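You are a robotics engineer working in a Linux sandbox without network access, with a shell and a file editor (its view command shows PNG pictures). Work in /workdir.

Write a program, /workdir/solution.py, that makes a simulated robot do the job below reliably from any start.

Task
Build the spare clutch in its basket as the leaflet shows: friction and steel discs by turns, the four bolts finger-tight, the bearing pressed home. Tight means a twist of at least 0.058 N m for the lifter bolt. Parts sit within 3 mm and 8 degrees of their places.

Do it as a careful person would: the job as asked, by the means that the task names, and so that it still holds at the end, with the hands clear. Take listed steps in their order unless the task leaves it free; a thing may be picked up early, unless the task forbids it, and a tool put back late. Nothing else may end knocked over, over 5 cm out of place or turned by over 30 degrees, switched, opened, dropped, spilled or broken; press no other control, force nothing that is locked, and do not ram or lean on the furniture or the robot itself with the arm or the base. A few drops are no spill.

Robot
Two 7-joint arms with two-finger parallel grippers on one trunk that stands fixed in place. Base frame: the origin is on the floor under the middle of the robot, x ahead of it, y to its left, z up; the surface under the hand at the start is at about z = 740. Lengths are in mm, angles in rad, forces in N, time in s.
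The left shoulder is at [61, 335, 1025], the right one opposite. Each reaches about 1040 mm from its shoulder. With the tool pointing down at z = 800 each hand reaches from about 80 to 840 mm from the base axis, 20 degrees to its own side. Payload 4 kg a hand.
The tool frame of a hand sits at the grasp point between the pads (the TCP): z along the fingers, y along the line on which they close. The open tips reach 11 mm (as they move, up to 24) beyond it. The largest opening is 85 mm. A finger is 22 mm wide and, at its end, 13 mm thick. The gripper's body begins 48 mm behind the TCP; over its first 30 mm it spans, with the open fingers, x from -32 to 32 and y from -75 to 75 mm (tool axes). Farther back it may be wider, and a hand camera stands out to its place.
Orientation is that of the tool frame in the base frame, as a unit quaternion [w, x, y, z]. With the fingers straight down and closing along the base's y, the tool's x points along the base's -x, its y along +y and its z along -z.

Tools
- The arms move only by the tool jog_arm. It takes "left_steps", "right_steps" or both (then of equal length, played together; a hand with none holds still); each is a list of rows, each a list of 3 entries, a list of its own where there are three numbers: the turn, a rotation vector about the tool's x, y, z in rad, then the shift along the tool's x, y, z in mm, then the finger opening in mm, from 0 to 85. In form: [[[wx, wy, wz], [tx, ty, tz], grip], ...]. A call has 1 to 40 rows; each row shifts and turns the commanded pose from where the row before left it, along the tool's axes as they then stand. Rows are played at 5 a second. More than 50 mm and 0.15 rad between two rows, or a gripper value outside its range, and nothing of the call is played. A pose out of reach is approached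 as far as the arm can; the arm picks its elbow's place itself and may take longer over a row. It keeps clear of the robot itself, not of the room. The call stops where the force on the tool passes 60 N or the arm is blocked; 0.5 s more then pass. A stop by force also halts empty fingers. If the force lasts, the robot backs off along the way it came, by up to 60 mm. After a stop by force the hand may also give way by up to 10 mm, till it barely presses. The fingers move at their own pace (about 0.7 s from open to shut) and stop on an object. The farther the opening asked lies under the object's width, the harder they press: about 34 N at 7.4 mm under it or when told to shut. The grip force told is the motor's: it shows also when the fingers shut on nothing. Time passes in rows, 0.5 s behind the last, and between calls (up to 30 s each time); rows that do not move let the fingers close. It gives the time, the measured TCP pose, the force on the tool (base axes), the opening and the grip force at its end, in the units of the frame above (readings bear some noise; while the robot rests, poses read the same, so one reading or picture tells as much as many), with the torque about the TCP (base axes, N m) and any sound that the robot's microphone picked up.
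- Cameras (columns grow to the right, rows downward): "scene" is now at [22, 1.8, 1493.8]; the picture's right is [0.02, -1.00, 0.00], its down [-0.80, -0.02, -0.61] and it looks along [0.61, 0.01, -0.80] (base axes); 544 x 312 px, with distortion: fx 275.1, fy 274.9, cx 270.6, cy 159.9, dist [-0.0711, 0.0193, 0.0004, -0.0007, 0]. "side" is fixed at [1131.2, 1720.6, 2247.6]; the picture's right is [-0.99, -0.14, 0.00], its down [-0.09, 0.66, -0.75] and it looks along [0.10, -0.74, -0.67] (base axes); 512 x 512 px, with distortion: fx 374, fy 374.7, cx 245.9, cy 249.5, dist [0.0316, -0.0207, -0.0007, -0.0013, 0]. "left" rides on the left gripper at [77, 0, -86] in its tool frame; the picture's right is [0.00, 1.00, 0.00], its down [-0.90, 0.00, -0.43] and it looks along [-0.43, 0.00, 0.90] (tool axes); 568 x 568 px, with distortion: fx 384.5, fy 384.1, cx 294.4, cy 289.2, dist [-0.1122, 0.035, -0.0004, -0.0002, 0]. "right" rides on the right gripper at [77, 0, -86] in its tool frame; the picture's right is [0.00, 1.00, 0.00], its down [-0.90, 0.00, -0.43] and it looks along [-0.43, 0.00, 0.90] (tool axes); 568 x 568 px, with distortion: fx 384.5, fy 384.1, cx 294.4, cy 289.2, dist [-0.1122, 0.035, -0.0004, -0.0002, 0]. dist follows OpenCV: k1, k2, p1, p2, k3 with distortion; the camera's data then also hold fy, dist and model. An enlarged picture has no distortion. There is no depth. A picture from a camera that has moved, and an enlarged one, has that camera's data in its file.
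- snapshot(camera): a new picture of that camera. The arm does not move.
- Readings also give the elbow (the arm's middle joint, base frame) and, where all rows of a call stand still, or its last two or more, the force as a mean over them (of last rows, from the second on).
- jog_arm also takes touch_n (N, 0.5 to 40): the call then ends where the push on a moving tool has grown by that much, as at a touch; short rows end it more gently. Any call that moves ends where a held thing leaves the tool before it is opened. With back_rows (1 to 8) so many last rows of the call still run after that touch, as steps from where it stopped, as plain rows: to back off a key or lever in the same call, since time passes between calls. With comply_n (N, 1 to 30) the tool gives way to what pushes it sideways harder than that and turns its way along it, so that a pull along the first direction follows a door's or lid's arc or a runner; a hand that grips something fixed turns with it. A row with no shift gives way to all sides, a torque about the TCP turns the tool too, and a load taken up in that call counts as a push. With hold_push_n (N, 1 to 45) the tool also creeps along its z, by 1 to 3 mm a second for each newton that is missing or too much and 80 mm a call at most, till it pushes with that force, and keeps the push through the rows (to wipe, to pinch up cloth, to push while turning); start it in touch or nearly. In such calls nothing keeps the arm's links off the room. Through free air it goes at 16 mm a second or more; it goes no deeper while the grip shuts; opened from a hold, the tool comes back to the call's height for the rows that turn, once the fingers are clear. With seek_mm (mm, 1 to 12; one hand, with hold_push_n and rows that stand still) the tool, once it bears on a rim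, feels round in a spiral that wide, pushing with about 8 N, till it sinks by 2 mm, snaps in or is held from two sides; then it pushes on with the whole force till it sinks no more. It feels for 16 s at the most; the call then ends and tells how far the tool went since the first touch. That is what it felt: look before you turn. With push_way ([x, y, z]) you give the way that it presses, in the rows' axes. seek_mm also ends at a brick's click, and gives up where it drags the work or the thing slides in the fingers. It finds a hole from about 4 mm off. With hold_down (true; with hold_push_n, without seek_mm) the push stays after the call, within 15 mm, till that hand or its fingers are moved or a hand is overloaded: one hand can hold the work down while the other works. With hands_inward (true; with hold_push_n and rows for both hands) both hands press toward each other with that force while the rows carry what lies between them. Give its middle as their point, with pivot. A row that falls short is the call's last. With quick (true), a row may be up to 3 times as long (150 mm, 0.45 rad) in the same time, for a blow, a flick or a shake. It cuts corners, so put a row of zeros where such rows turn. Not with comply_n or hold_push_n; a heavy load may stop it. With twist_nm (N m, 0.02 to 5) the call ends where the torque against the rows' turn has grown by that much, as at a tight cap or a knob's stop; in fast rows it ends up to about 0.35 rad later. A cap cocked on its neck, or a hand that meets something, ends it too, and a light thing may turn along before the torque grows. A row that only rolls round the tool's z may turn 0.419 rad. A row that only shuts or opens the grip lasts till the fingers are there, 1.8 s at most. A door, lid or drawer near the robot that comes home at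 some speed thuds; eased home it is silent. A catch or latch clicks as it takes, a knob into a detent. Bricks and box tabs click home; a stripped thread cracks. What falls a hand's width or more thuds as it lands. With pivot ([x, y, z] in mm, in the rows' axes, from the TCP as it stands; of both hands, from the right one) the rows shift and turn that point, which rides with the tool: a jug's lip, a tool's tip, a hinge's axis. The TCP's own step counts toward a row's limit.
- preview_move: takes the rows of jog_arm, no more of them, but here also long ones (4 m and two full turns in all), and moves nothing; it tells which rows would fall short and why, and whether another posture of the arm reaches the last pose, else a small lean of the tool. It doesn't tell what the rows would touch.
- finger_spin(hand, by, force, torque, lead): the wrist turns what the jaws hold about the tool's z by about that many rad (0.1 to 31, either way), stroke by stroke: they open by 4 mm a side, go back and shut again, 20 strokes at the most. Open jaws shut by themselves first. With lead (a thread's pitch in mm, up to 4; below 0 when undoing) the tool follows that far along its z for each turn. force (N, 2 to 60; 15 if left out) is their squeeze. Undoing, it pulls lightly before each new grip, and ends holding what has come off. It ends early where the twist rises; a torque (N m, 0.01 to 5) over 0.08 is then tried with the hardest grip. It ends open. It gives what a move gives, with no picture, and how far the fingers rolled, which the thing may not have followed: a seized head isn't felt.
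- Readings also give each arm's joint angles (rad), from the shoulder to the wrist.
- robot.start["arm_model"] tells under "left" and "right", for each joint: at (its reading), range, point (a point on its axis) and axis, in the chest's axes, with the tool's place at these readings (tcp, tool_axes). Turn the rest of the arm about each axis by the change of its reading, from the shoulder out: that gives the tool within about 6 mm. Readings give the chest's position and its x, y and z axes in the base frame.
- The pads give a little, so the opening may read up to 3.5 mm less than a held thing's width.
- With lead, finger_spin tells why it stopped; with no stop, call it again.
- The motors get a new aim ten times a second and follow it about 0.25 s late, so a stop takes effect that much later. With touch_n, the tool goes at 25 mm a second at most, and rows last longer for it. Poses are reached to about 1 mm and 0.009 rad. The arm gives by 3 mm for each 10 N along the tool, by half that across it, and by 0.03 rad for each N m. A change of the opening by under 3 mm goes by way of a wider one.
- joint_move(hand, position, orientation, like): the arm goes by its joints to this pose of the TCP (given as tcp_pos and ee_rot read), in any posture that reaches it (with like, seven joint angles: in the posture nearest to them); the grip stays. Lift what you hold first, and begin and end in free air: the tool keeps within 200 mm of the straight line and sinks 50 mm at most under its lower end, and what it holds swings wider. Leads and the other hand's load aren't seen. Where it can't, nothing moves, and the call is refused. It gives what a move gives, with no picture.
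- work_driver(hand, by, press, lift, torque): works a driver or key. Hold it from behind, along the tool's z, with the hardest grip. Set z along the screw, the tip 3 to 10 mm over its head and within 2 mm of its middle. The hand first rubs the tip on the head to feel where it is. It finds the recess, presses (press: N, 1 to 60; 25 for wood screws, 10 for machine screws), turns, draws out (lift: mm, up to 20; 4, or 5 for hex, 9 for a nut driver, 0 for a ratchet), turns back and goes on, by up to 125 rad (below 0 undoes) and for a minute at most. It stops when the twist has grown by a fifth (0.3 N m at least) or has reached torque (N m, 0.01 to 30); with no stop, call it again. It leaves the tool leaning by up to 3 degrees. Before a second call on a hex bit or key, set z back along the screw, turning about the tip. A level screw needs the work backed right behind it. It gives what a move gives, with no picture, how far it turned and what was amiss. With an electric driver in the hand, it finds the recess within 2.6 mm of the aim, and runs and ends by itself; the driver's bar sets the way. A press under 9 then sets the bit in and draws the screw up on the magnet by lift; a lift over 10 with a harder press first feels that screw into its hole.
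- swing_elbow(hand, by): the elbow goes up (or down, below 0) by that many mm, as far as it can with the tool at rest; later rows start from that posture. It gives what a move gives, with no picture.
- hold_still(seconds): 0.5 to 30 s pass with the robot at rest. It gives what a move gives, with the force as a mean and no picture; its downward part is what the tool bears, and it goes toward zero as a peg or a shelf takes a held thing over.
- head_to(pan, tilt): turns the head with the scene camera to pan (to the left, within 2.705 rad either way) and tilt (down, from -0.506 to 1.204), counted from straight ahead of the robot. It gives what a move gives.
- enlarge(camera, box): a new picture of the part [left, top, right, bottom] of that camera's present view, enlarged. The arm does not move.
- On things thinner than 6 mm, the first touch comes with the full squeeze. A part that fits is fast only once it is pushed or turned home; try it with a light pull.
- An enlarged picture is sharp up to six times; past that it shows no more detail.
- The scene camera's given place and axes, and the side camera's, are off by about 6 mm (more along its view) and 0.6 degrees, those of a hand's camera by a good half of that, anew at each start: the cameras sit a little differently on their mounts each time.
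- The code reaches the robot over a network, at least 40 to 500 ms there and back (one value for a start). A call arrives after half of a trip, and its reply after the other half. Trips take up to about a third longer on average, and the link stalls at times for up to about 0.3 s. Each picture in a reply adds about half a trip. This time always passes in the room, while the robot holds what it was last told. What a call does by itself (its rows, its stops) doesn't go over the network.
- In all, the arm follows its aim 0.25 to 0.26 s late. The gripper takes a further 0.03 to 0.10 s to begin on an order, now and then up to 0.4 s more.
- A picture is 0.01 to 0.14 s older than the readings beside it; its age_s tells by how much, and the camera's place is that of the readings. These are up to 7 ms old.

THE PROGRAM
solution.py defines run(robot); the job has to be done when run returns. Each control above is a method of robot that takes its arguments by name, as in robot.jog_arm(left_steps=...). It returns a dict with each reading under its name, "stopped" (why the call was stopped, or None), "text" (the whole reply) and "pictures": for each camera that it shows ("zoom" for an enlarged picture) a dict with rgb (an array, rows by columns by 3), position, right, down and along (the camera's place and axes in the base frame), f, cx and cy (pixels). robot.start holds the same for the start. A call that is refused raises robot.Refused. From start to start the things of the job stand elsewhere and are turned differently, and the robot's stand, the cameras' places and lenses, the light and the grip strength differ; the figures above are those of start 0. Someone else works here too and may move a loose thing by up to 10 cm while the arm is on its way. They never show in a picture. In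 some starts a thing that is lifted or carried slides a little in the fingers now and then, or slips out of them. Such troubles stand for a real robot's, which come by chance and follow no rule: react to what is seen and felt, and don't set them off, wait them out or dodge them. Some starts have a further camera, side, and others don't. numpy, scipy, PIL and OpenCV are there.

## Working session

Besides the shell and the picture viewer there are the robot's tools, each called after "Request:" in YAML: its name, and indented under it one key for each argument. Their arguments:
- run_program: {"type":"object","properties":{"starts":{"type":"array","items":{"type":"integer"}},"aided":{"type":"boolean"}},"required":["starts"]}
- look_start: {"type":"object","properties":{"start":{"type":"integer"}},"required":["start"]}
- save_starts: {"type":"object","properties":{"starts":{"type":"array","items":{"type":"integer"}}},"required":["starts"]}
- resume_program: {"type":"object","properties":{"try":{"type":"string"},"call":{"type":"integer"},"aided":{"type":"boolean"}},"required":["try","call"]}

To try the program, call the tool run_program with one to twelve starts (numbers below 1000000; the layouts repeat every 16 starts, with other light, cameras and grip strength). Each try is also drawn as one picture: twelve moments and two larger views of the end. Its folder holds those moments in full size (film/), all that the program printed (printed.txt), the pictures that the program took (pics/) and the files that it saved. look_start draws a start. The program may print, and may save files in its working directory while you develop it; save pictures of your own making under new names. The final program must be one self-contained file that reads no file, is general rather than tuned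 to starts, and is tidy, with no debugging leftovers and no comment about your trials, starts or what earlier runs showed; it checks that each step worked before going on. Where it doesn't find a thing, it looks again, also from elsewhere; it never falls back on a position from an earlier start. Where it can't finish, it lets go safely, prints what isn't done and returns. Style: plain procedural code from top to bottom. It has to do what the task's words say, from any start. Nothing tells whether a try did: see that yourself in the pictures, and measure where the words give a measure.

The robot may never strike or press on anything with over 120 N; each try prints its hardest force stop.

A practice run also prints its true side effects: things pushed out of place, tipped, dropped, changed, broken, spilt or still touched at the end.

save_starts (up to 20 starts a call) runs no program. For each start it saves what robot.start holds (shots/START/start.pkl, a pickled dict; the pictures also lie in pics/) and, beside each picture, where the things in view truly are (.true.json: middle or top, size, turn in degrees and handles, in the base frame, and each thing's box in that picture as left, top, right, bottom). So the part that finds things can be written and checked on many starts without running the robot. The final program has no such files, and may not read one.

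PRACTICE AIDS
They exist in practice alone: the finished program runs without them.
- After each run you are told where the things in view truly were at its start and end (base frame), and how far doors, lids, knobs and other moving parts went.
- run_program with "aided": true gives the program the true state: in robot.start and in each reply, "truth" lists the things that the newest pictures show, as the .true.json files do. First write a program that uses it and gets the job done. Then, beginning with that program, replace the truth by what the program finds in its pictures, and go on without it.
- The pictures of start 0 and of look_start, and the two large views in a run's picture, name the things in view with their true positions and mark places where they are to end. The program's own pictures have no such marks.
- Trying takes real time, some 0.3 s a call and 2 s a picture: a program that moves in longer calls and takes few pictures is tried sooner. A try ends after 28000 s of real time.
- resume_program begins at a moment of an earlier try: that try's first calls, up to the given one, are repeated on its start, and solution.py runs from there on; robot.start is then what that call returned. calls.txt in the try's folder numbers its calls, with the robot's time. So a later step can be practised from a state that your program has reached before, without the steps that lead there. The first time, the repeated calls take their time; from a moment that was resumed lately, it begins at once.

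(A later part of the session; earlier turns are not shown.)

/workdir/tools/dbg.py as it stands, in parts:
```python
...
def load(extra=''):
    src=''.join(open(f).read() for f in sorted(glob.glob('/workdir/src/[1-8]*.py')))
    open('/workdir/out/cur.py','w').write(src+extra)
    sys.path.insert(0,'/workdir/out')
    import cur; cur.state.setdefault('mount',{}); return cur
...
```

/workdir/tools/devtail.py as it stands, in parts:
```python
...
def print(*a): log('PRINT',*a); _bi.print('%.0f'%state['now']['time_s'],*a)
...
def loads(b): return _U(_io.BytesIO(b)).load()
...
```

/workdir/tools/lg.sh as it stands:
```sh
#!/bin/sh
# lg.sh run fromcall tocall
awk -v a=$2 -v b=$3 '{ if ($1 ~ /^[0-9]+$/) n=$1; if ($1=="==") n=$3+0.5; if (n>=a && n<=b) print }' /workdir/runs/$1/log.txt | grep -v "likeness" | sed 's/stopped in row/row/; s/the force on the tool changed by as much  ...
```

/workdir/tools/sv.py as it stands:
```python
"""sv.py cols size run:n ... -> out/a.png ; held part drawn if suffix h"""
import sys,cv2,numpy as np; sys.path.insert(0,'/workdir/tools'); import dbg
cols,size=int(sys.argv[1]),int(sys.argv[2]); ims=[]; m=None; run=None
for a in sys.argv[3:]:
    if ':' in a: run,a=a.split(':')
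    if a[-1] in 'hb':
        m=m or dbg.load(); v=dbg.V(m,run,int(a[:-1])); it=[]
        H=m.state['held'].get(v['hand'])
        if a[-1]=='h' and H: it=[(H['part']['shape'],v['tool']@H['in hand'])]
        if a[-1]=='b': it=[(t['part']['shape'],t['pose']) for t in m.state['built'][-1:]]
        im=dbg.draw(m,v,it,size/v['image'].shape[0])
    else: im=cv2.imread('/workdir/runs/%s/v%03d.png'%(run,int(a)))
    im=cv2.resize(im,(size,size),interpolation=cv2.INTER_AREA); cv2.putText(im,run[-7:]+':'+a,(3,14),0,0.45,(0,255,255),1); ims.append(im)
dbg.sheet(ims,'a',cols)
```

```bash
cd /workdir; for s in 4 8; do echo "#### $s"; for n in $(grep -n "STOP.*held thing left" runs/018_start$s/log.txt | cut -d: -f1); do echo ---; sed -n "$((n-6)),$((n+14))p" runs/018_start$s/log.txt | grep -v "likeness\|PRINT\|TROUBLE" | cut -c1-200; done; done; grep -c "held thing left" runs/0*/log.txt | grep -v ":0"
```

```text
#### 4
---
    147 398 jog l (674.2 291.1 775.2 h169.0 l0.3) w24.4/0 F[0 1 0]   
    148 399 jog l (674.2 291.2 771.1 h169.0 l0.3) w24.4/0 F[-1  0  0]   
    149 400 jog l (674.2 291.2 771.0 h169.0 l0.3) w16.2/25 F[0 0 0]   
  pick -> left
    150 402 jog l (673.8 290.8 818.6 h169.0 l0.3) w16.2/25 F[ 0 -1  0]   
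    151 403 jm l (673.8 290.9 844.2 h169.0 l0.3) w16.2/25 F[1 1 0] e[-0.5  0.  -0. ]   
    152 406 jm l (489.8 12.5 856.4 h103.6 l0.2) w0.0/19 F[0 0 0] e[4.9 2.7 0.3] STOP stopped (left hand): the held thing left the tool  
    153 407 hold_still r (329.8 -299.9 970.1 h-60.0 l0.3) w21.0/0 F[0 0 0]   
    154 408 jog l (489.9 13.0 856.0 h103.6 l0.4) w24.1/0 F[0 0 0]   
    155 410 jm l (533.4 32.7 911.4 h90.1 l9.9) w24.1/0 F[-1  0  0] e[-0.4 -0.3  0.3]   
    156 pic v043
  best_turn -> FRICTION (533.7 20.0 788.4 h0.8 l0.4) 0.57 T[[-1.3  0. ] z[787.0, 790.0] y-44.0 t0]
    157 419 jm l (527.1 9.1 910.6 h-119.9 l9.9) w24.1/0 F[1 0 0] e[-0.3  0.1 -0.5]   
    158 pic v044
  best_turn -> FRICTION (533.4 19.7 788.5 h0.9 l0.2) 0.53 T[[-1.6 -0.3] z[787.0, 790.0] y-44.0 t0]
  best_turn -> FRICTION (533.4 19.6 788.4 h0.9 l0.1) 0.53 T[[-1.6 -0.4] z[787.0, 790.0] y-44.0 t0]
  best_turn -> FRICTION (533.2 20.1 794.5 h-13.4 l0.7) 0.30 T[[-1.8  0.1] z[787.0, 790.0] y-44.0 t0]
  best_turn -> FRICTION (533.6 20.3 803.1 h0.6 l1.4) 0.22 T[[-1.3  0.3] z[787.0, 790.0] y-44.0 t0]
---
    341 757 jm r (507.6 -469.3 823.3 h39.4 l0.4) w24.0/0 F[ 1  0 -1] e[0.4 0.1 0.1]   
    342 759 jog r (507.0 -469.9 783.1 h39.4 l0.3) w24.0/0 F[0 1 1]   
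    343 760 jog r (507.3 -470.0 778.7 h39.4 l0.3) w24.0/0 F[1 0 0]   
    344 762 jog r (507.3 -470.0 778.8 h39.4 l0.3) w10.2/25 F[ 0  1 -1]   
  pick -> right
    345 763 jog r (507.1 -470.3 835.1 h39.4 l0.4) w1.9/2 F[0 0 1]   
    346 764 jm r (509.2 -466.2 835.5 h40.2 l0.4) w0.0/19 F[0 2 0] e[  -6.4 -465.7  -55.7] DQ0.93 STOP stopped (right hand): the held thing left the tool  
    347 766 hold_still r (508.6 -467.8 834.8 h40.0 l0.3) w0.0/20 F[-1  0  0]   
    348 767 jog r (508.6 -467.8 834.8 h40.0 l0.3) w24.0/0 F[-1  0  0]   
    349 770 jm r (504.2 20.2 921.0 h120.0 l9.8) w24.0/0 F[0 0 0] e[0.1 0.8 0.2]   
    350 pic v085
  refine -> LIFTER (534.7 19.2 815.1 h1.3 l0.0) from (534.1 19.3 815.1 h1.3 l0.0) 0.71 T[[-0.3 -0.8] z[816.0, 824.0] y-89.0 t0]
  best_turn -> BOLT (514.4 -0.7 817.3 h0.9 l0.7) 0.15 T[[ -1.8 -39.7] z[817.0, 839.0] y-117.0 t0]
    351 779 jm r (516.4 -22.7 920.8 h-90.1 l10.0) w24.0/0 F[0 0 0] e[0.3 0.3 0. ]   
    352 pic v086
  refine -> LIFTER (534.1 19.8 815.1 h1.3 l0.0) from (534.7 19.2 815.1 h1.3 l0.0) 0.66 T[[-0.9 -0.2] z[816.0, 824.0] y-89.0 t0]
  best_turn -> BOLT (514.0 -0.8 816.8 h-22.3 l0.1) 0.13 T[[ -2.  -39.8] z[817.0, 839.0] y-117.0 t0]
  best_turn -> BOLT (515.7 -1.2 819.0 h-1.4 l5.1) 0.13 T[[ -1.2 -40.1] z[817.0, 839.0] y-117.0 t0]
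  best_turn -> BOLT (515.6 -0.5 820.8 h-22.9 l4.4) 0.13 T[[ -1.1 -39.8] z[817.0, 839.0] y-117.0 t0]
#### 8
---
    106 324 jm l (773.3 195.0 820.4 h171.3 l7.9) w24.0/0 F[ 0  0 -1] e[-0.4  0.2  0.2]   
    107 327 jog l (773.6 194.2 776.1 h171.3 l7.9) w24.0/0 F[0 0 0]   
    108 328 jog l (774.1 194.3 771.1 h171.3 l7.9) w24.0/0 F[1 0 0]   
    109 329 jog l (774.0 194.3 771.2 h171.3 l7.9) w16.4/24 F[0 0 0]   
  pick -> left
    110 331 jog l (773.3 194.4 819.3 h171.3 l7.9) w0.0/20 F[0 0 0]   
    111 332 jm l (772.6 194.5 817.1 h171.3 l7.7) w0.0/20 F[ 0 -1 -1] e[ -1.1  -0.3 -27.1] STOP stopped (left hand): the held thing left the tool  
    112 333 hold_still r (330.1 -300.0 970.9 h180.0 l0.0) w72.8/0 F[1 0 0]   
    113 335 jog l (773.7 194.4 818.8 h171.3 l7.9) w24.0/0 F[0 0 0]   
    114 336 jog l (773.3 194.3 823.6 h171.3 l7.9) w24.0/0 F[0 0 1]   
    115 338 jm l (622.0 68.8 907.2 h179.9 l10.0) w24.0/0 F[ 0  0 -1] e[ 0.1 -0.2  0.4]   
    116 pic v035
  best_turn -> FRICTION (635.1 68.7 783.9 h-0.1 l0.2) 0.49 T[[-0.9 -0.3] z[783.0, 786.0] y-45.0 t0]
    117 346 jm l (646.3 75.4 907.1 h29.8 l9.7) w24.0/0 F[0 0 0] e[ 0.5 -0.   0.3]   
    118 pic v036
  best_turn -> FRICTION (634.7 68.6 783.3 h0.1 l0.2) 0.49 T[[-1.3 -0.4] z[783.0, 786.0] y-45.0 t0]
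  best_turn -> FRICTION (634.7 68.7 783.2 h0.1 l0.2) 0.49 T[[-1.3 -0.3] z[783.0, 786.0] y-45.0 t0]
  best_turn -> FRICTION (634.3 68.4 793.8 h-13.0 l4.7) 0.25 T[[-1.6 -0.7] z[783.0, 786.0] y-45.0 t0]
---
    145 459 jog l (608.6 393.0 781.9 h166.9 l9.2) w21.4/0 F[-1  0 -1]   
    146 461 jog l (608.9 393.5 776.3 h166.9 l9.3) w21.4/0 F[0 0 0]   
    147 462 jm l (608.9 393.5 776.3 h166.9 l9.3) w21.4/0 F[-1  0  0] e[0.6 0.4 0.3]   
    148 463 jog l (608.9 393.5 776.3 h166.9 l9.3) w10.6/24 F[0 0 0]   
  pick -> left
    149 464 jog l (608.8 392.7 836.1 h166.9 l9.3) w10.6/24 F[0 0 0]   
    150 467 jm l (601.4 114.8 853.7 h101.9 l1.6) w0.0/18 F[-2 -4  0] e[14.2 46.4 -2.7] STOP stopped (left hand): the held thing left the tool  
    151 468 hold_still r (330.5 -300.0 971.0 h180.0 l0.0) w72.8/0 F[1 0 0]   
    152 470 jog l (603.4 120.9 853.4 h102.6 l1.5) w20.6/0 F[0 0 0]   
    153 471 jm l (638.8 82.1 906.6 h75.1 l9.8) w20.6/0 F[1 1 0] e[ 0.5 -0.2 -0.1]   
    154 pic v045
  best_turn -> STEEL (634.7 68.3 789.2 h-0.0 l0.5) 0.62 T[[-0.3 -1.7] z[786.0, 788.0] y-95.0 t0]
    155 480 jm l (625.1 59.5 906.9 h-134.9 l9.9) w20.6/0 F[0 1 0] e[0.1 0.2 0.2]   
    156 pic v046
  best_turn -> STEEL (635.2 68.9 788.5 h-0.2 l0.4) 0.61 T[[ 0.2 -1.1] z[786.0, 788.0] y-95.0 t0]
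  best_turn -> STEEL (635.2 68.9 788.5 h-0.5 l0.4) 0.62 T[[ 0.2 -1.1] z[786.0, 788.0] y-95.0 t0]
  best_turn -> STEEL (635.6 67.9 793.1 h1.1 l7.6) 0.43 T[[ 0.7 -2.2] z[786.0, 788.0] y-95.0 t0]
  best_turn -> STEEL (635.8 69.6 801.7 h0.2 l3.7) 0.26 T[[ 0.9 -0.4] z[786.0, 788.0] y-95.0 t0]
---
    364 925 jog r (603.8 -230.1 783.4 h-119.3 l12.1) w24.1/0 F[0 0 0]   
    365 926 jog r (604.3 -231.0 778.3 h-119.3 l12.1) w24.1/0 F[-1  0  1]   
    366 928 jog r (604.3 -231.1 778.3 h-119.3 l12.1) w10.4/24 F[-1  0  0]   
  pick -> right
    367 929 jog r (604.2 -231.4 834.1 h-119.3 l12.1) w10.4/24 F[0 1 0]   
    368 930 jm r (604.3 -230.2 859.8 h-119.3 l12.1) w10.4/24 F[0 0 0] e[0.1 0.4 0.2]   
    369 933 jm r (613.1 81.7 890.6 h-117.2 l11.8) w0.0/19 F[ 0 -1  0] e[ 0.3 -0.5 -0.2] STOP stopped (right hand): the held thing left the tool HEARD thud 
    370 935 hold_still r (613.0 81.7 890.8 h-117.2 l11.8) w0.0/18 F[0 0 0]   
    371 936 jog r (613.0 81.7 890.8 h-117.2 l11.8) w24.0/0 F[0 0 1]   
    372 938 jm r (595.9 53.0 916.1 h-120.0 l0.2) w24.0/0 F[0 0 1] e[-0.1 -0.6  0.5]   
    373 pic v092
  refine -> LIFTER (635.1 69.1 815.2 h3.2 l0.0) from (635.4 68.9 815.2 h3.1 l0.0) 0.69 T[[-0.9 -0.9] z[816.0, 824.0] y-87.0 t0]
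  best_turn -> BOLT (612.5 88.0 816.9 h3.7 l0.6) 0.18 T[[-41.6  -2.1] z[817.0, 839.0] y-176.0 t0]
    374 946 jm r (637.0 93.2 921.1 h15.0 l10.0) w24.0/0 F[1 1 0] e[0.2 0.2 0.1]   
    375 pic v093
  refine -> LIFTER (635.7 69.2 815.3 h3.2 l0.0) from (635.1 69.1 815.2 h3.2 l0.0) 0.74 T[[-0.3 -0.8] z[816.0, 824.0] y-87.0 t0]
  best_turn -> BOLT (616.7 86.7 818.4 h-8.3 l0.6) 0.08 T[[-37.4  -3.3] z[817.0, 839.0] y-176.0 t0]
  best_turn -> BOLT (612.9 89.3 822.4 h-3.7 l4.2) 0.15 T[[-40.4  -0.9] z[817.0, 839.0] y-176.0 t0]
  best_turn -> BOLT (615.2 87.1 824.6 h26.0 l3.9) 0.14 T[[-39.5  -3.3] z[817.0, 839.0] y-176.0 t0]
runs/007_start0/log.txt:1
runs/015_start0/log.txt:3
runs/015_start3/log.txt:1
runs/018_start10/log.txt:1
runs/018_start4/log.txt:6
runs/018_start8/log.txt:9
```

```bash
cd /workdir; grep -n "^== call" runs/018_start14/log.txt; tools/lg.sh 018_start14 102 175 170 | head -150
```

```text
2:== call 0 t0 cpu4 calibrate 
30:== call 21 t74 cpu27 calibrate 
58:== call 42 t152 cpu54 install PLATE
92:== call 62 t195 cpu60 install FRICTION
126:== call 82 t245 cpu80 install STEEL
102 pic v033
best_turn -> STEEL (534.7 20.9 783.3 h0.8 l0.6) 0.51 T[[ -6.3 -40.1] z[764.0, 827.0] y-80.0 t31]
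best_turn -> STEEL (534.7 20.6 783.3 h1.4 l1.2) 0.52 T[[ -6.3 -40.4] z[764.0, 827.0] y-80.0 t31]
best_turn -> STEEL (534.7 21.0 784.6 h1.3 l2.4) 0.45 T[[ -6.2 -40. ] z[764.0, 827.0] y-80.0 t31]
best_turn -> STEEL (533.8 20.4 796.4 h2.3 l1.7) 0.24 T[[ -7.2 -40.6] z[764.0, 827.0] y-80.0 t31]
best_turn -> STEEL (534.4 21.1 800.1 h1.9 l1.1) 0.24 T[[ -6.6 -39.9] z[764.0, 827.0] y-80.0 t31]
closer -> STEEL (534.7 21.1 783.7 h1.1 l0.0) 0.49 T[[ -6.3 -39.9] z[764.0, 827.0] y-80.0 t31]
inspect -> None
103 312 jm l (529.9 -28.7 1034.7 h30.1 l0.2) w20.4/0 F[0 0 1] e[-0.5  0.1 -0.2]   
104 pic v034
notice -> CEN(682.2 -115.9 739.8 h80.0 l0.0)1.04 BOL(602.6 43.5 739.9 h3.1 l0.0)0.79 | 15
105 320 jm l (522.4 373.4 1028.5 h90.0 l0.2) w20.4/0 F[ 0  0 -1] e[-0.1  0.4 -0. ]   
106 pic v035
notice -> STE(522.2 376.1 749.0 h45.6 l11.9)1.16 | 15
find -> STEEL (522.2 376.1 749.0 h45.6 l11.9) T[[-0.7  1.2] z[735.0, 768.0] y-90.0 t12]
choose_grip -> left w11 c0.0 (502.5 338.6 779.0 h150.6 l11.9)
107 340 jm l (502.6 338.3 824.0 h150.4 l12.1) w20.4/0 F[ 0 -1  0] e[ 0.1 -0.3 -0. ]   
108 pic v036
closer -> STEEL (521.9 375.6 749.8 h133.9 l11.9) 0.50 T[[-0.9  0.7] z[735.0, 768.0] y-90.0 t12]
refine -> STEEL (521.9 375.6 749.7 h45.6 l11.8) from (522.2 376.1 749.0 h45.6 l11.9) 0.55 T[[-1.   0.7] z[735.0, 768.0] y-90.0 t12]
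choose_grip -> left w11 c0.0 (501.2 338.7 779.8 h148.9 l11.9)
109 347 jm l (501.2 338.9 824.3 h149.0 l11.9) w20.4/0 F[0 0 0] e[0.  0.2 0.3]   
110 349 jog l (501.0 339.1 784.3 h149.1 l11.9) w20.4/0 F[0 0 0]   
111 351 jog l (501.4 339.0 779.3 h149.1 l11.9) w20.4/0 F[-1 -1  0]   
112 352 jog l (501.6 339.0 779.5 h149.0 l11.9) w11.3/36 F[0 0 0]   
pick -> left
113 354 jog l (502.1 340.0 836.3 h149.1 l11.9) w11.3/36 F[1 1 0]   
114 357 jm l (486.8 20.8 854.6 h90.0 l0.2) w11.3/36 F[-1  1 -1] e[-0.4 -0.1 -0. ]   
115 pic v037
check_hold (534.3 21.0 833.8 h75.0 l0.2)
check_hold -> (533.8 21.8 833.8 h75.7 l0.5) [-0.2  0.5  0.3  0.4  0.2 -0.7]0.63 T[[-0.2  0.8] z[835.0, 837.0] y-149.0 t1]
line_up -> (487.9 20.6 807.0 h89.3 l0.4)
116 359 jm l (487.8 20.4 829.7 h89.2 l0.5) w11.3/36 F[ 0 -1  1] e[-0.1 -0.2  0.2]   
117 360 jog l (487.9 20.8 824.8 h89.2 l0.6) w11.3/36 F[1 0 0]   
118 362 jog l (488.2 20.6 825.0 h89.2 l0.5) w17.3/0 F[0 0 0]   
119 363 jog l (487.8 20.9 853.5 h89.2 l0.5) w17.3/0 F[0 0 0]   
120 365 jm l (538.7 34.6 901.7 h74.8 l10.1) w17.3/0 F[0 0 0] e[0.4 0.1 0.2]   
121 pic v038
best_turn -> STEEL (535.1 22.1 785.8 h0.0 l3.8) 0.43 T[[0.1 2.2] z[781.0, 817.0] y-149.0 t13]
122 374 jm l (525.2 10.9 901.6 h-135.2 l9.8) w17.3/0 F[-1  0  0] e[ 0.2 -0.5  0.1]   
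123 pic v039
best_turn -> STEEL (535.5 21.4 784.8 h1.3 l2.2) 0.32 T[[0.5 1.4] z[781.0, 817.0] y-149.0 t13]
best_turn -> STEEL (535.3 21.7 786.1 h-1.5 l4.1) 0.27 T[[0.3 1.8] z[781.0, 817.0] y-149.0 t13]
best_turn -> STEEL (534.9 22.3 793.9 h0.0 l1.8) 0.28 T[[-0.2  2.3] z[781.0, 817.0] y-149.0 t13]
best_turn -> STEEL (534.8 21.5 798.7 h-1.1 l2.3) 0.31 T[[-0.2  1.5] z[781.0, 817.0] y-149.0 t13]
best_turn -> STEEL (535.0 20.6 802.0 h-4.3 l4.7) 0.34 T[[0.  0.5] z[781.0, 817.0] y-149.0 t13]
closer -> STEEL (535.3 21.7 796.5 h-134.1 l13.0) 0.52 T[[0.2 1.5] z[781.0, 817.0] y-149.0 t13]
inspect -> STEEL (535.3 21.7 796.5 h-134.1 l13.0) seat (534.7 21.2 785.9 h0.0 l0.0) in=False T[[0.2 1.5] z[781.0, 817.0] y-149.0 t13]
choose_grip -> left w11 c0.0 (533.1 63.5 827.2 h-179.1 l13.0)
124 388 jm l (533.2 63.5 872.3 h-179.2 l12.8) w17.3/0 F[0 1 0] e[ 0.1 -0.   0.1]   
125 389 jog l (533.3 63.5 872.2 h-179.2 l12.9) w21.2/0 F[ 1 -1 -1]   
126 pic v040
closer -> STEEL (535.5 21.6 796.5 h-93.4 l12.8) 0.52 T[[0.4 1.4] z[781.0, 817.0] y-149.0 t13]
refine -> STEEL (535.5 21.6 796.6 h-134.5 l12.9) from (535.3 21.7 796.5 h-134.1 l13.0) 0.57 T[[0.4 1.4] z[781.0, 817.0] y-149.0 t13]
choose_grip -> left w11 c0.0 (536.8 63.3 827.4 h176.6 l12.8)
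127 396 jm l (537.1 63.2 871.9 h176.7 l12.8) w21.2/0 F[-1  0  1] e[ 0.3 -0.1 -0.3]   
128 398 jog l (537.2 62.6 831.9 h176.7 l12.8) w21.2/0 F[1 0 1]   
129 400 jog l (537.4 62.5 826.9 h176.7 l12.8) w21.2/0 F[ 0  0 -1]   
130 401 jm l (537.2 63.4 827.5 h176.8 l12.8) w21.2/0 F[0 0 0] e[0.4 0.1 0.1]   
131 402 jog l (537.1 63.3 827.7 h176.7 l12.8) w10.8/36 F[1 0 0]   
pick -> left
132 404 jog l (536.9 62.4 859.7 h176.7 l12.8) w10.8/36 F[0 0 0]   
133 406 jm l (534.7 68.6 854.9 h179.9 l0.1) w10.8/36 F[0 0 0] e[-0.3 -0.1 -0.3]   
134 pic v041
check_hold (534.3 21.1 833.6 h-90.1 l0.1)
check_hold -> (534.6 21.3 833.1 h-89.9 l0.3) [ 0.  -0.2  0.3  0.2  0.1 -0.2]0.53 [-0.1 -0.3 -1.   0.9 -1.8 -0.3]0.53 [ 0.1 -0.5 -1.1  1.5 -0.8 -0.3]0.55 T[[-0.4  0.3] z[8
line_up -> (535.0 68.5 807.5 h179.8 l0.2)
135 409 jm l (535.2 68.5 829.3 h179.9 l0.5) w10.8/35 F[ 1 -1 -1] e[ 0.2 -0.  -0.4]   
136 411 jog l (534.8 67.9 825.0 h179.9 l0.5) w10.8/36 F[ 0  0 -1]   
137 412 jog l (534.8 67.9 825.0 h179.9 l0.5) w16.8/0 F[-1  0  1]   
138 414 jog l (535.1 69.3 852.8 h179.9 l0.5) w16.8/0 F[ 0 -1  0]   
139 416 jm l (521.0 17.7 901.9 h-165.0 l9.9) w16.8/0 F[0 0 0] e[-0.4  0.1  0.4]   
140 pic v042
best_turn -> STEEL (534.9 22.2 784.6 h-0.8 l1.8) 0.36 T[[-0.1  1.2] z[780.0, 821.0] y-146.0 t15]
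141 424 jm l (544.5 30.7 901.2 h45.1 l10.1) w16.8/0 F[-1  0  0] e[ 0.  -0.2 -0.3]   
142 pic v043
best_turn -> STEEL (534.7 21.6 783.8 h-0.3 l0.6) 0.33 T[[-0.3  0.6] z[780.0, 821.0] y-146.0 t15]
best_turn -> STEEL (535.2 22.4 784.7 h0.6 l3.0) 0.29 T[[0.2 1.5] z[780.0, 821.0] y-146.0 t15]
best_turn -> STEEL (534.6 22.4 793.0 h2.9 l4.4) 0.22 T[[-0.4  1.4] z[780.0, 821.0] y-146.0 t15]
best_turn -> STEEL (534.6 22.1 797.6 h3.7 l2.3) 0.24 T[[-0.4  1.1] z[780.0, 821.0] y-146.0 t15]
best_turn -> STEEL (534.4 21.2 801.0 h-1.6 l4.7) 0.30 T[[-0.5  0.1] z[780.0, 821.0] y-146.0 t15]
closer -> STEEL (534.6 22.5 798.6 h-133.4 l15.2) 0.51 T[[-0.4  1.3] z[780.0, 821.0] y-146.0 t15]
inspect -> STEEL (534.6 22.5 798.6 h-133.4 l15.2) seat (534.7 21.2 785.9 h0.0 l0.0) in=False T[[-0.4  1.3] z[780.0, 821.0] y-146.0 t15]
choose_grip -> left w11 c0.0 (531.2 63.3 830.6 h1.6 l15.2)
143 443 jm l (531.3 63.2 875.5 h1.8 l15.0) w16.8/0 F[0 0 0] e[ 0.1 -0.1 -0.1]   
144 444 jog l (531.2 63.2 875.6 h1.8 l15.0) w20.9/0 F[ 0 -1 -1]   
145 pic v044
closer -> STEEL (534.9 22.6 798.9 h-131.8 l15.2) 0.52 T[[-0.2  1.4] z[780.0, 821.0] y-146.0 t15]
refine -> STEEL (534.9 22.6 798.8 h-132.1 l15.1) from (534.6 22.5 798.6 h-133.4 l15.2) 0.58 T[[-0.1  1.4] z[780.0, 821.0] y-146.0 t15]
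choose_grip -> left w11 c0.0 (530.1 63.3 830.7 h3.2 l15.2)
146 450 jm l (530.2 63.2 875.6 h3.4 l15.2) w20.9/0 F[1 1 0] e[ 0.1 -0.1 -0. ]   
147 453 jog l (530.6 64.0 835.2 h3.4 l15.2) w20.9/0 F[0 0 1]   
148 455 jog l (529.5 63.3 830.2 h3.4 l15.1) w20.9/0 F[1 0 0]   
149 456 jog l (529.4 63.3 830.2 h3.4 l15.1) w11.3/35 F[0 0 0]   
pick -> left
150 458 jog l (530.1 63.4 871.3 h3.4 l15.1) w11.3/36 F[-1 -1  0]   
151 460 jm l (533.8 69.1 854.7 h0.0 l0.3) w11.3/36 F[-2 -1 -1] e[-0.2  0.4  0.3]   
152 pic v045
check_hold (534.5 21.5 834.4 h-135.0 l0.3)
check_hold -> (533.7 22.3 833.9 h-135.8 l1.0) [ 0.2  0.8  0.1 -0.5 -1.1  0.8]0.59 T[[-0.3  0.3] z[835.0, 838.0] y-149.0 t1]
line_up -> (534.6 68.1 806.5 h0.8 l1.2)
153 461 jm l (535.0 67.7 830.2 h0.8 l1.1) w11.3/35 F[0 0 0] e[ 0.4 -0.4  0.2]   
154 463 jog l (534.3 67.7 825.0 h0.8 l1.0) w11.3/36 F[1 0 0]   
155 464 jog l (534.2 67.8 825.0 h0.8 l1.0) w17.3/0 F[-1  1  0]   
156 466 jog l (534.6 69.1 853.6 h0.8 l1.1) w17.3/0 F[ 0  0 -1]   
157 467 jm l (547.5 17.9 901.5 h-15.1 l9.7) w17.3/0 F[-1 -1  0] e[-0.6  0.3 -0. ]   
158 pic v046
best_turn -> STEEL (535.7 21.2 784.6 h0.2 l2.5) 0.41 T[[0.7 0.2] z[780.0, 822.0] y-149.0 t16]
159 476 jm l (511.4 45.0 897.2 h135.0 l0.3) w17.3/0 F[0 1 0] e[ 0.4  0.1 -0.2]   
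160 pic v047
best_turn -> STEEL (535.4 21.9 784.8 h0.8 l1.9) 0.34 T[[0.4 0.9] z[780.0, 822.0] y-149.0 t16]
best_turn -> STEEL (535.4 22.0 784.8 h0.5 l3.0) 0.34 T[[0.4 1. ] z[780.0, 822.0] y-149.0 t16]
best_turn -> STEEL (535.6 21.9 787.2 h-0.2 l4.2) 0.27 T[[0.6 1. ] z[780.0, 822.0] y-149.0 t16]
best_turn -> STEEL (534.9 22.1 797.6 h4.1 l4.8) 0.30 T[[-0.1  1.1] z[780.0, 822.0] y-149.0 t16]
best_turn -> STEEL (534.5 22.1 800.3 h2.9 l11.0) 0.44 T[[-0.5  1. ] z[780.0, 822.0] y-149.0 t16]
closer -> STEEL (534.8 22.2 798.5 h-90.4 l15.0) 0.51 T[[-0.3  1.1] z[780.0, 822.0] y-149.0 t16]
inspect -> STEEL (534.8 22.2 798.5 h-90.4 l15.0) seat (534.7 21.2 785.9 h0.0 l0.0) in=False T[[-0.3  1.1] z[780.0, 822.0] y-149.0 t16]
choose_grip -> left w11 c0.0 (532.8 63.1 830.4 h179.6 l15.0)
161 492 jm l (532.7 63.1 875.1 h179.4 l15.1) w17.3/0 F[1 0 0] e[-0.1 -0.  -0.3]   
162 493 jog l (532.6 63.0 875.4 h179.7 l15.0) w21.3/0 F[ 1 -1  1]   
163 pic v048
closer -> STEEL (535.0 21.9 798.7 h-90.5 l15.1) 0.51 T[[-0.1  0.7] z[780.0, 822.0] y-149.0 t16]
refine -> STEEL (535.0 21.9 798.7 h-90.5 l15.1) from (534.8 22.2 798.5 h-90.4 l15.0) 0.57 T[[-0.1  0.7] z[780.0, 822.0] y-149.0 t16]
choose_grip -> left w11 c0.0 (533.1 62.7 830.7 h179.5 l15.1)
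164 498 jm l (532.6 63.0 875.5 h179.7 l15.0) w21.3/0 F[ 0 -1  0] e[-0.5  0.3  0.1]   
165 500 jog l (532.9 63.5 834.5 h179.7 l15.1) w21.3/0 F[1 0 1]   
166 502 jog l (533.0 62.3 830.5 h179.7 l15.1) w21.3/0 F[-1  0  0]   
167 503 jog l (533.0 62.5 830.4 h179.7 l15.1) w11.1/36 F[0 0 0]   
pick -> left
168 504 jog l (532.4 62.7 870.7 h179.7 l15.1) w11.1/36 F[ 0 -1 -1]   
169 506 jm l (534.0 68.9 854.4 h179.8 l0.3) w11.1/36 F[-1  0  0] e[-0.6  0.2 -0.2]   
170 pic v049
check_hold (533.9 21.4 833.7 h-90.2 l0.3)
check_hold -> (533.7 21.7 833.2 h-90.4 l0.1) [-0.  -0.4  0.5 -0.   0.2  0.2]0.53 [ 0.  -0.5 -0.8  0.7 -1.3  0.3]0.56 [ 0.  -0.5 -0.8  0.7 -1.3  0.2]0.56 T[[-0.3 -0.3] z[8
line_up -> (534.7 68.3 807.1 h-179.8 l0.2)
171 509 jm l (534.9 67.9 830.0 h-179.8 l0.1) w11.1/36 F[0 0 0] e[ 0.2 -0.4  0.4]   
172 511 jog l (534.7 68.3 824.4 h-179.7 l0.1) w11.1/36 F[0 0 1]   
173 512 jog l (534.5 68.4 824.4 h-179.7 l0.1) w17.1/0 F[0 0 0]   
174 514 jog l (534.6 68.5 853.0 h-179.7 l0.1) w17.1/0 F[0 0 0]   
175 516 jm l (521.4 16.8 901.5 h-165.2 l9.7) w17.1/0 F[ 0  0 -1] e[-0.  -0.8 -0. ]   
```

```bash
cd /workdir; tools/lg.sh 018_start14 83 101 190 | grep -v best_turn; python tools/sv.py 4 380 018_start14:30 31 32 33 34 38 39 42; grep -h "held thing left" runs/007_start0/log.txt runs/015_start0/log.txt runs/015_start3/log.txt | cut -c1-160; python - <<'E'
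import pickle,sys
sys.path.insert(0,'tools'); import dbg
m=dbg.load()
d=dbg.loads(m,'runs/018_start14/v034.pkl')
for t in d['truth']: print(t['name'],t['centre'],t['foot_top_z'],t['tilt'])
E
```

```text
83 249 jm r (330.2 -299.6 969.7 h90.0 l0.3) w20.8/0 F[-1  1  0] e[ 0.2  0.4 -0.1]   
84 252 jm l (513.6 247.3 1029.4 h-29.9 l0.2) w85.4/0 F[0 0 0] e[-0.1  0.2 -0.1]   
85 pic v029
notice -> STE(516.5 246.2 749.8 h135.6 l0.2)1.21 STE(522.4 376.6 748.5 h2.1 l11.8)1.08 | 15
find -> STEEL (516.5 246.2 749.8 h135.6 l0.2) T[[-0.5  1.2] z[752.0, 754.0] y-84.0 t0]
choose_grip -> left w11 c0.0 (517.1 198.8 771.0 h-179.4 l0.2)
86 273 jm l (516.5 198.6 816.0 h-179.2 l0.3) w85.4/0 F[0 1 0] e[-0.6 -0.2 -0. ]   
87 275 jog l (516.5 198.6 816.0 h-179.2 l0.4) w20.7/0 F[0 0 0]   
88 pic v030
closer -> STEEL (516.2 245.9 750.7 h-132.9 l0.3) 0.59 T[[-0.8  0.8] z[752.0, 754.0] y-84.0 t0]
refine -> STEEL (516.2 245.9 750.7 h135.2 l0.3) from (516.5 246.2 749.8 h135.6 l0.2) 0.59 T[[-0.8  0.9] z[752.0, 754.0] y-84.0 t0]
choose_grip -> left w11 c0.0 (517.9 198.3 771.5 h-177.9 l0.3)
89 280 jm l (517.4 198.7 816.0 h-178.2 l0.5) w20.7/0 F[0 0 1] e[-0.5  0.4 -0. ]   
90 282 jog l (518.1 199.0 776.5 h-178.2 l0.5) w20.7/0 F[1 0 0]   
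91 284 jog l (518.0 198.6 771.7 h-178.2 l0.5) w20.7/0 F[ 1 -1  0]   
92 285 jog l (518.1 198.6 771.9 h-177.7 l0.5) w11.1/36 F[-1  0 -1]   
pick -> left
93 287 jog l (517.7 197.9 819.9 h-177.6 l0.5) w11.1/36 F[ 0  0 -1]   
94 288 jm l (517.5 197.8 844.8 h-177.7 l0.5) w11.1/36 F[ 0  0 -1] e[-0.4 -0.5  0.3]   
95 291 jm l (534.6 -26.7 855.5 h180.0 l0.2) w0.0/28 F[0 0 0] e[-0.4 -0.4  0.3]   
96 pic v031
check_hold (534.4 20.8 834.0 h-135.0 l0.2)
TROUBLE in check_hold the steel disc has slipped
PRINT Trying again: the steel disc has slipped.
97 295 hold_still r (330.4 -299.5 969.6 h90.2 l0.3) w20.8/0 F[-1  0  0]   
98 296 jog l (534.7 -26.3 855.6 h180.0 l0.2) w20.4/0 F[0 1 0]   
99 298 jm l (521.3 18.0 902.4 h-164.9 l9.9) w20.4/0 F[0 1 0] e[-0.1  0.4  0.9]   
100 pic v032
101 306 jm l (544.6 30.6 902.0 h45.1 l10.0) w20.4/0 F[ 0 -1  0] e[ 0.1 -0.3  0.5]   
47 go l p 535.7 20.2 801.6 | e 0.0 0.0 0.0 | F 0.6 0.2 0.7 | M 0.02 0.00 -0.01 | w 63.0 0.2 t 77.5 row 1: the held thing left the tool 
    179 391 jog l (621.8 317.9 822.7 h-94.6 l6.1) w0.1/27 F[1 0 0] STOP stopped in row 4 (left hand): the held thing left the tool  
  TROUBLE in travel the left hand was stopped as it rose: stopped in row 4 (left hand): the held thing left the tool; the commanded pose is now the measured one
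PRINT Trying again: the left hand was stopped as it rose: stopped in row 4 (left hand): the held thing left the tool; the commanded pose is now the measured one
    208 559 jog l (485.9 71.4 823.0 h-0.3 l0.6) w0.2/17 F[0 1 0] STOP stopped in row 5 (left hand): the held thing left the tool  
four-post plate [535.0, 19.0, 798.0] [778.0, 818.0] 0
friction disc [685.0, 340.0, 753.0] [752.0, 755.0] 0
plain steel disc [523.0, 375.0, 752.0] [735.0, 768.0] 12
friction disc [685.0, 195.0, 753.0] [752.0, 755.0] 0
plain steel disc [541.0, 61.0, 795.0] [764.0, 827.0] 31
friction disc [535.0, 20.0, 784.0] [783.0, 786.0] 0
clutch centre [683.0, -117.0, 752.0] [740.0, 764.0] 0
lifter plate [725.0, -254.0, 744.0] [740.0, 749.0] 0
clutch spring [616.0, -253.0, 756.0] [740.0, 772.0] 0
clutch spring [594.0, -472.0, 756.0] [740.0, 772.0] 0
clutch spring [818.0, -360.0, 756.0] [740.0, 772.0] 0
clutch spring [531.0, -411.0, 756.0] [740.0, 772.0] 0
lifter bolt [505.0, -337.0, 751.0] [740.0, 761.0] 0
lifter bolt [537.0, -304.0, 751.0] [740.0, 761.0] 0
lifter bolt [555.0, -365.0, 757.0] [746.0, 767.0] 0
lifter bolt [741.0, -393.0, 751.0] [740.0, 761.0] 0
```

View /workdir/out/a.png

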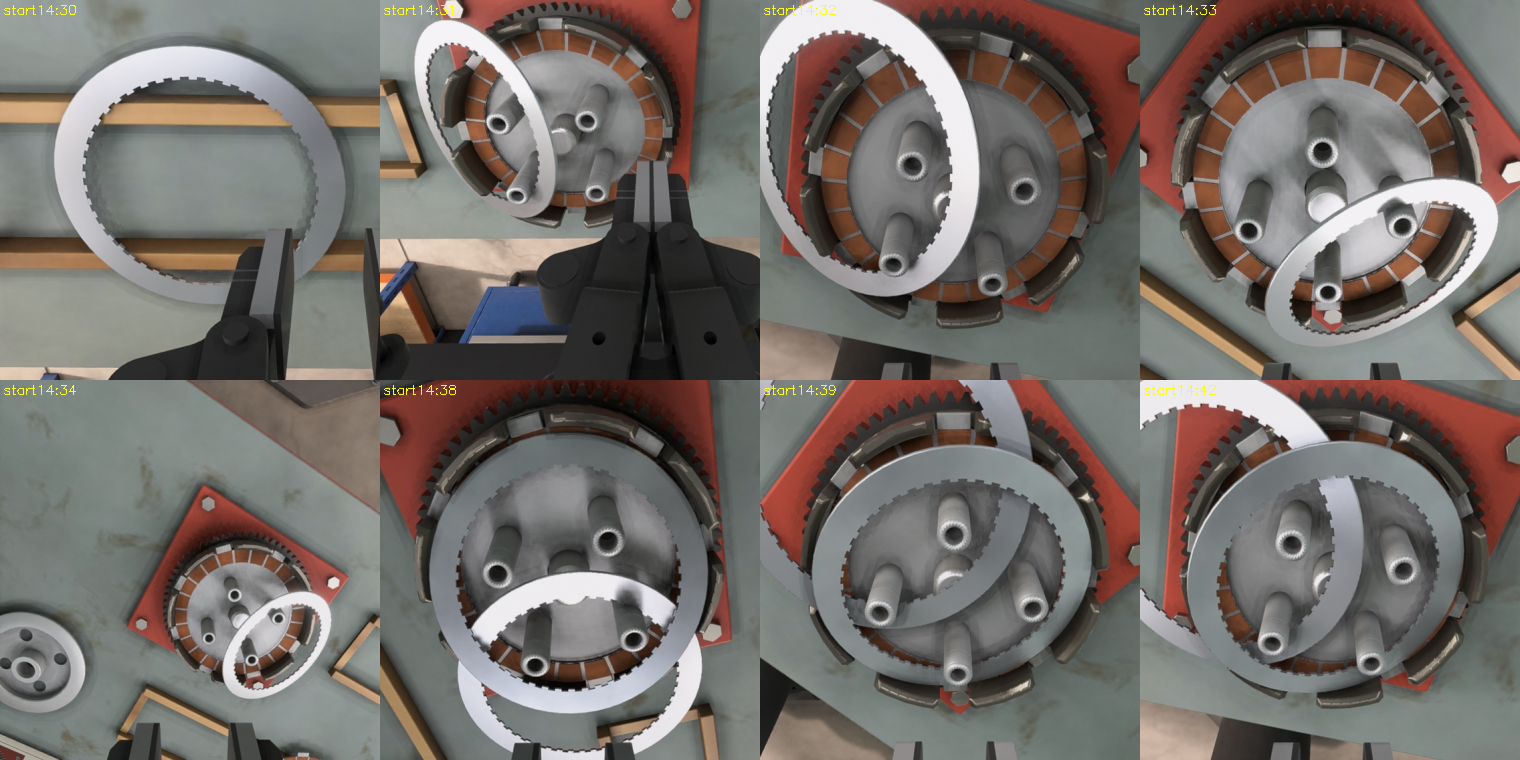

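```bash
cd /workdir; n=$(grep "^== call" runs/018_start13/log.txt | tail -1 | awk '{print $3}'); tools/lg.sh 018_start13 $n 999 170 | grep -v "pic v" | awk 'NR<14 || /find|closer|refine|choose|STOP|TROUBLE|SPR/' | head -70
```

```text
refine -> CORE (534.8 69.9 785.2 h-1.8 l0.0) from (534.8 69.7 785.2 h0.0 l0.0) 0.57 T[[-0.2 -0.1] z[784.0, 808.0] y-89.0 t0]
best_turn -> SPRING (515.5 51.2 788.8 h-2.0 l0.5) 0.70 T[[-0.5  0.4] z[788.0, 820.0] y168.0 t0]
inspect -> SPRING (515.5 51.2 788.8 h-2.0 l0.5) seat (515.1 51.4 788.7 h-1.8 l0.0) in=True T[[-0.5  0.4] z[788.0, 820.0] y168.0 t0]
== call 792 t1806 cpu165 install SPRING
793 1810 jm r (602.3 -427.8 906.9 h29.9 l0.2) w24.3/0 F[-1  1  1] e[-0.  -0.4 -0.1]   
notice -> SPR(581.2 -440.4 741.2 h1.2 l0.1)1.03 BOL(518.7 -410.0 741.2 h6.7 l0.0)1.05 | 7
find -> SPRING (581.2 -440.4 741.2 h1.2 l0.1) T[[-0.8 -0.4] z[740.0, 772.0] y30.0 t0]
choose_grip -> right w18 c0.0 (581.1 -440.4 787.1 h16.2 l0.1)
795 1816 jm r (581.3 -438.9 832.9 h15.9 l1.1) w24.3/0 F[0 4 3] e[0.2 1.5 0.8]   
796 1818 jog r (581.2 -439.2 832.6 h15.7 l1.3) w32.2/0 F[0 0 0]   
closer -> SPRING (581.1 -440.6 741.0 h-2.9 l0.2) 0.75 T[[-0.9 -0.6] z[740.0, 772.0] y30.0 t0]
refine -> SPRING (581.6 -440.5 740.3 h1.9 l0.6) from (581.2 -440.4 741.2 h1.2 l0.1) 0.74 T[[-0.5 -0.5] z[740.0, 772.0] y30.0 t0]
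choose_grip -> right w18 c0.0 (581.0 -440.6 786.9 h27.1 l0.2)
799 1823 jog r (580.7 -434.9 831.4 h26.1 l2.9) w32.2/0 F[ 0  0 -1] STOP row 3: touch  
TROUBLE in close_in the fingers have met something
notice -> SPR(581.2 -440.6 741.2 h1.0 l0.1)1.03 BEA(679.9 -410.7 741.1 h0.9 l0.0)0.98 BOL(518.7 -410.2 741.2 h6.9 l0.0)1.06 | 7
find -> SPRING (581.2 -440.6 741.2 h1.0 l0.1) T[[-0.8 -0.6] z[740.0, 772.0] y30.0 t0]
choose_grip -> right w18 c0.0 (581.2 -440.6 787.1 h16.0 l0.1)
closer -> SPRING (581.1 -440.5 740.9 h-0.3 l0.2) 0.75 T[[-1.  -0.5] z[740.0, 772.0] y30.0 t0]
refine -> SPRING (581.6 -440.4 739.9 h3.2 l0.5) from (581.2 -440.6 741.2 h1.0 l0.1) 0.74 T[[-0.5 -0.4] z[740.0, 772.0] y30.0 t0]
choose_grip -> right w18 c0.0 (580.9 -440.5 786.8 h14.7 l0.2)
805 1834 jog r (581.6 -439.7 831.6 h14.3 l1.1) w32.2/0 F[-1  3  1] STOP row 2: touch  
TROUBLE in close_in the fingers have met something
notice -> SPR(581.1 -440.4 741.2 h0.8 l0.1)1.03 BEA(679.7 -410.5 741.1 h1.0 l0.0)1.00 BOL(518.6 -409.9 741.2 h6.6 l0.0)1.05 | 7
find -> SPRING (581.1 -440.4 741.2 h0.8 l0.1) T[[-0.9 -0.4] z[740.0, 772.0] y30.0 t0]
choose_grip -> right w18 c0.0 (581.1 -440.3 787.1 h15.8 l0.1)
closer -> SPRING (581.0 -440.7 741.0 h-2.7 l0.2) 0.74 T[[-1.  -0.7] z[740.0, 772.0] y30.0 t0]
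refine -> SPRING (581.5 -440.6 740.2 h-1.5 l0.6) from (581.1 -440.4 741.2 h0.8 l0.1) 0.74 T[[-0.6 -0.6] z[740.0, 772.0] y30.0 t0]
choose_grip -> right w18 c0.0 (580.9 -440.7 786.9 h27.3 l0.2)
811 1847 jog r (580.8 -435.4 829.1 h26.2 l3.3) w32.2/0 F[1 0 1] STOP row 3: touch  
TROUBLE in close_in the fingers have met something
notice -> SPR(580.9 -440.5 741.2 h1.3 l0.1)1.12 BEA(679.2 -410.8 741.2 h-0.4 l0.0)1.10 BOL(518.4 -410.6 741.2 h14.7 l0.0)1.09 BOL(456.6 -359.8 741.2 h-3.5 l0.0)1.09 BOL(6
notice -> SPR(581.6 -440.1 741.2 h0.0 l0.0)1.02 BOL(518.9 -410.3 741.2 h4.9 l0.0)1.02 BOL(456.9 -359.9 741.2 h-2.7 l0.0)0.99 | 7
notice -> SPR(582.1 -439.4 741.1 h0.1 l0.0)1.09 BEA(680.6 -409.7 741.2 h-0.9 l0.0)0.97 BOL(519.1 -409.7 741.2 h1.5 l0.0)1.00 | 7
notice -> SPR(581.3 -440.0 741.1 h2.3 l0.1)1.07 BEA(679.7 -410.1 741.1 h-0.2 l0.0)0.97 BOL(518.7 -409.8 741.2 h8.7 l0.0)1.08 | 7
notice -> SPR(581.1 -440.4 741.1 h-0.1 l0.0)1.04 BOL(456.6 -359.2 747.2 h47.9 l0.0)1.06 BOL(518.4 -410.1 741.2 h8.8 l0.0)1.01 | 7
TROUBLE in find no spring is to be seen
```

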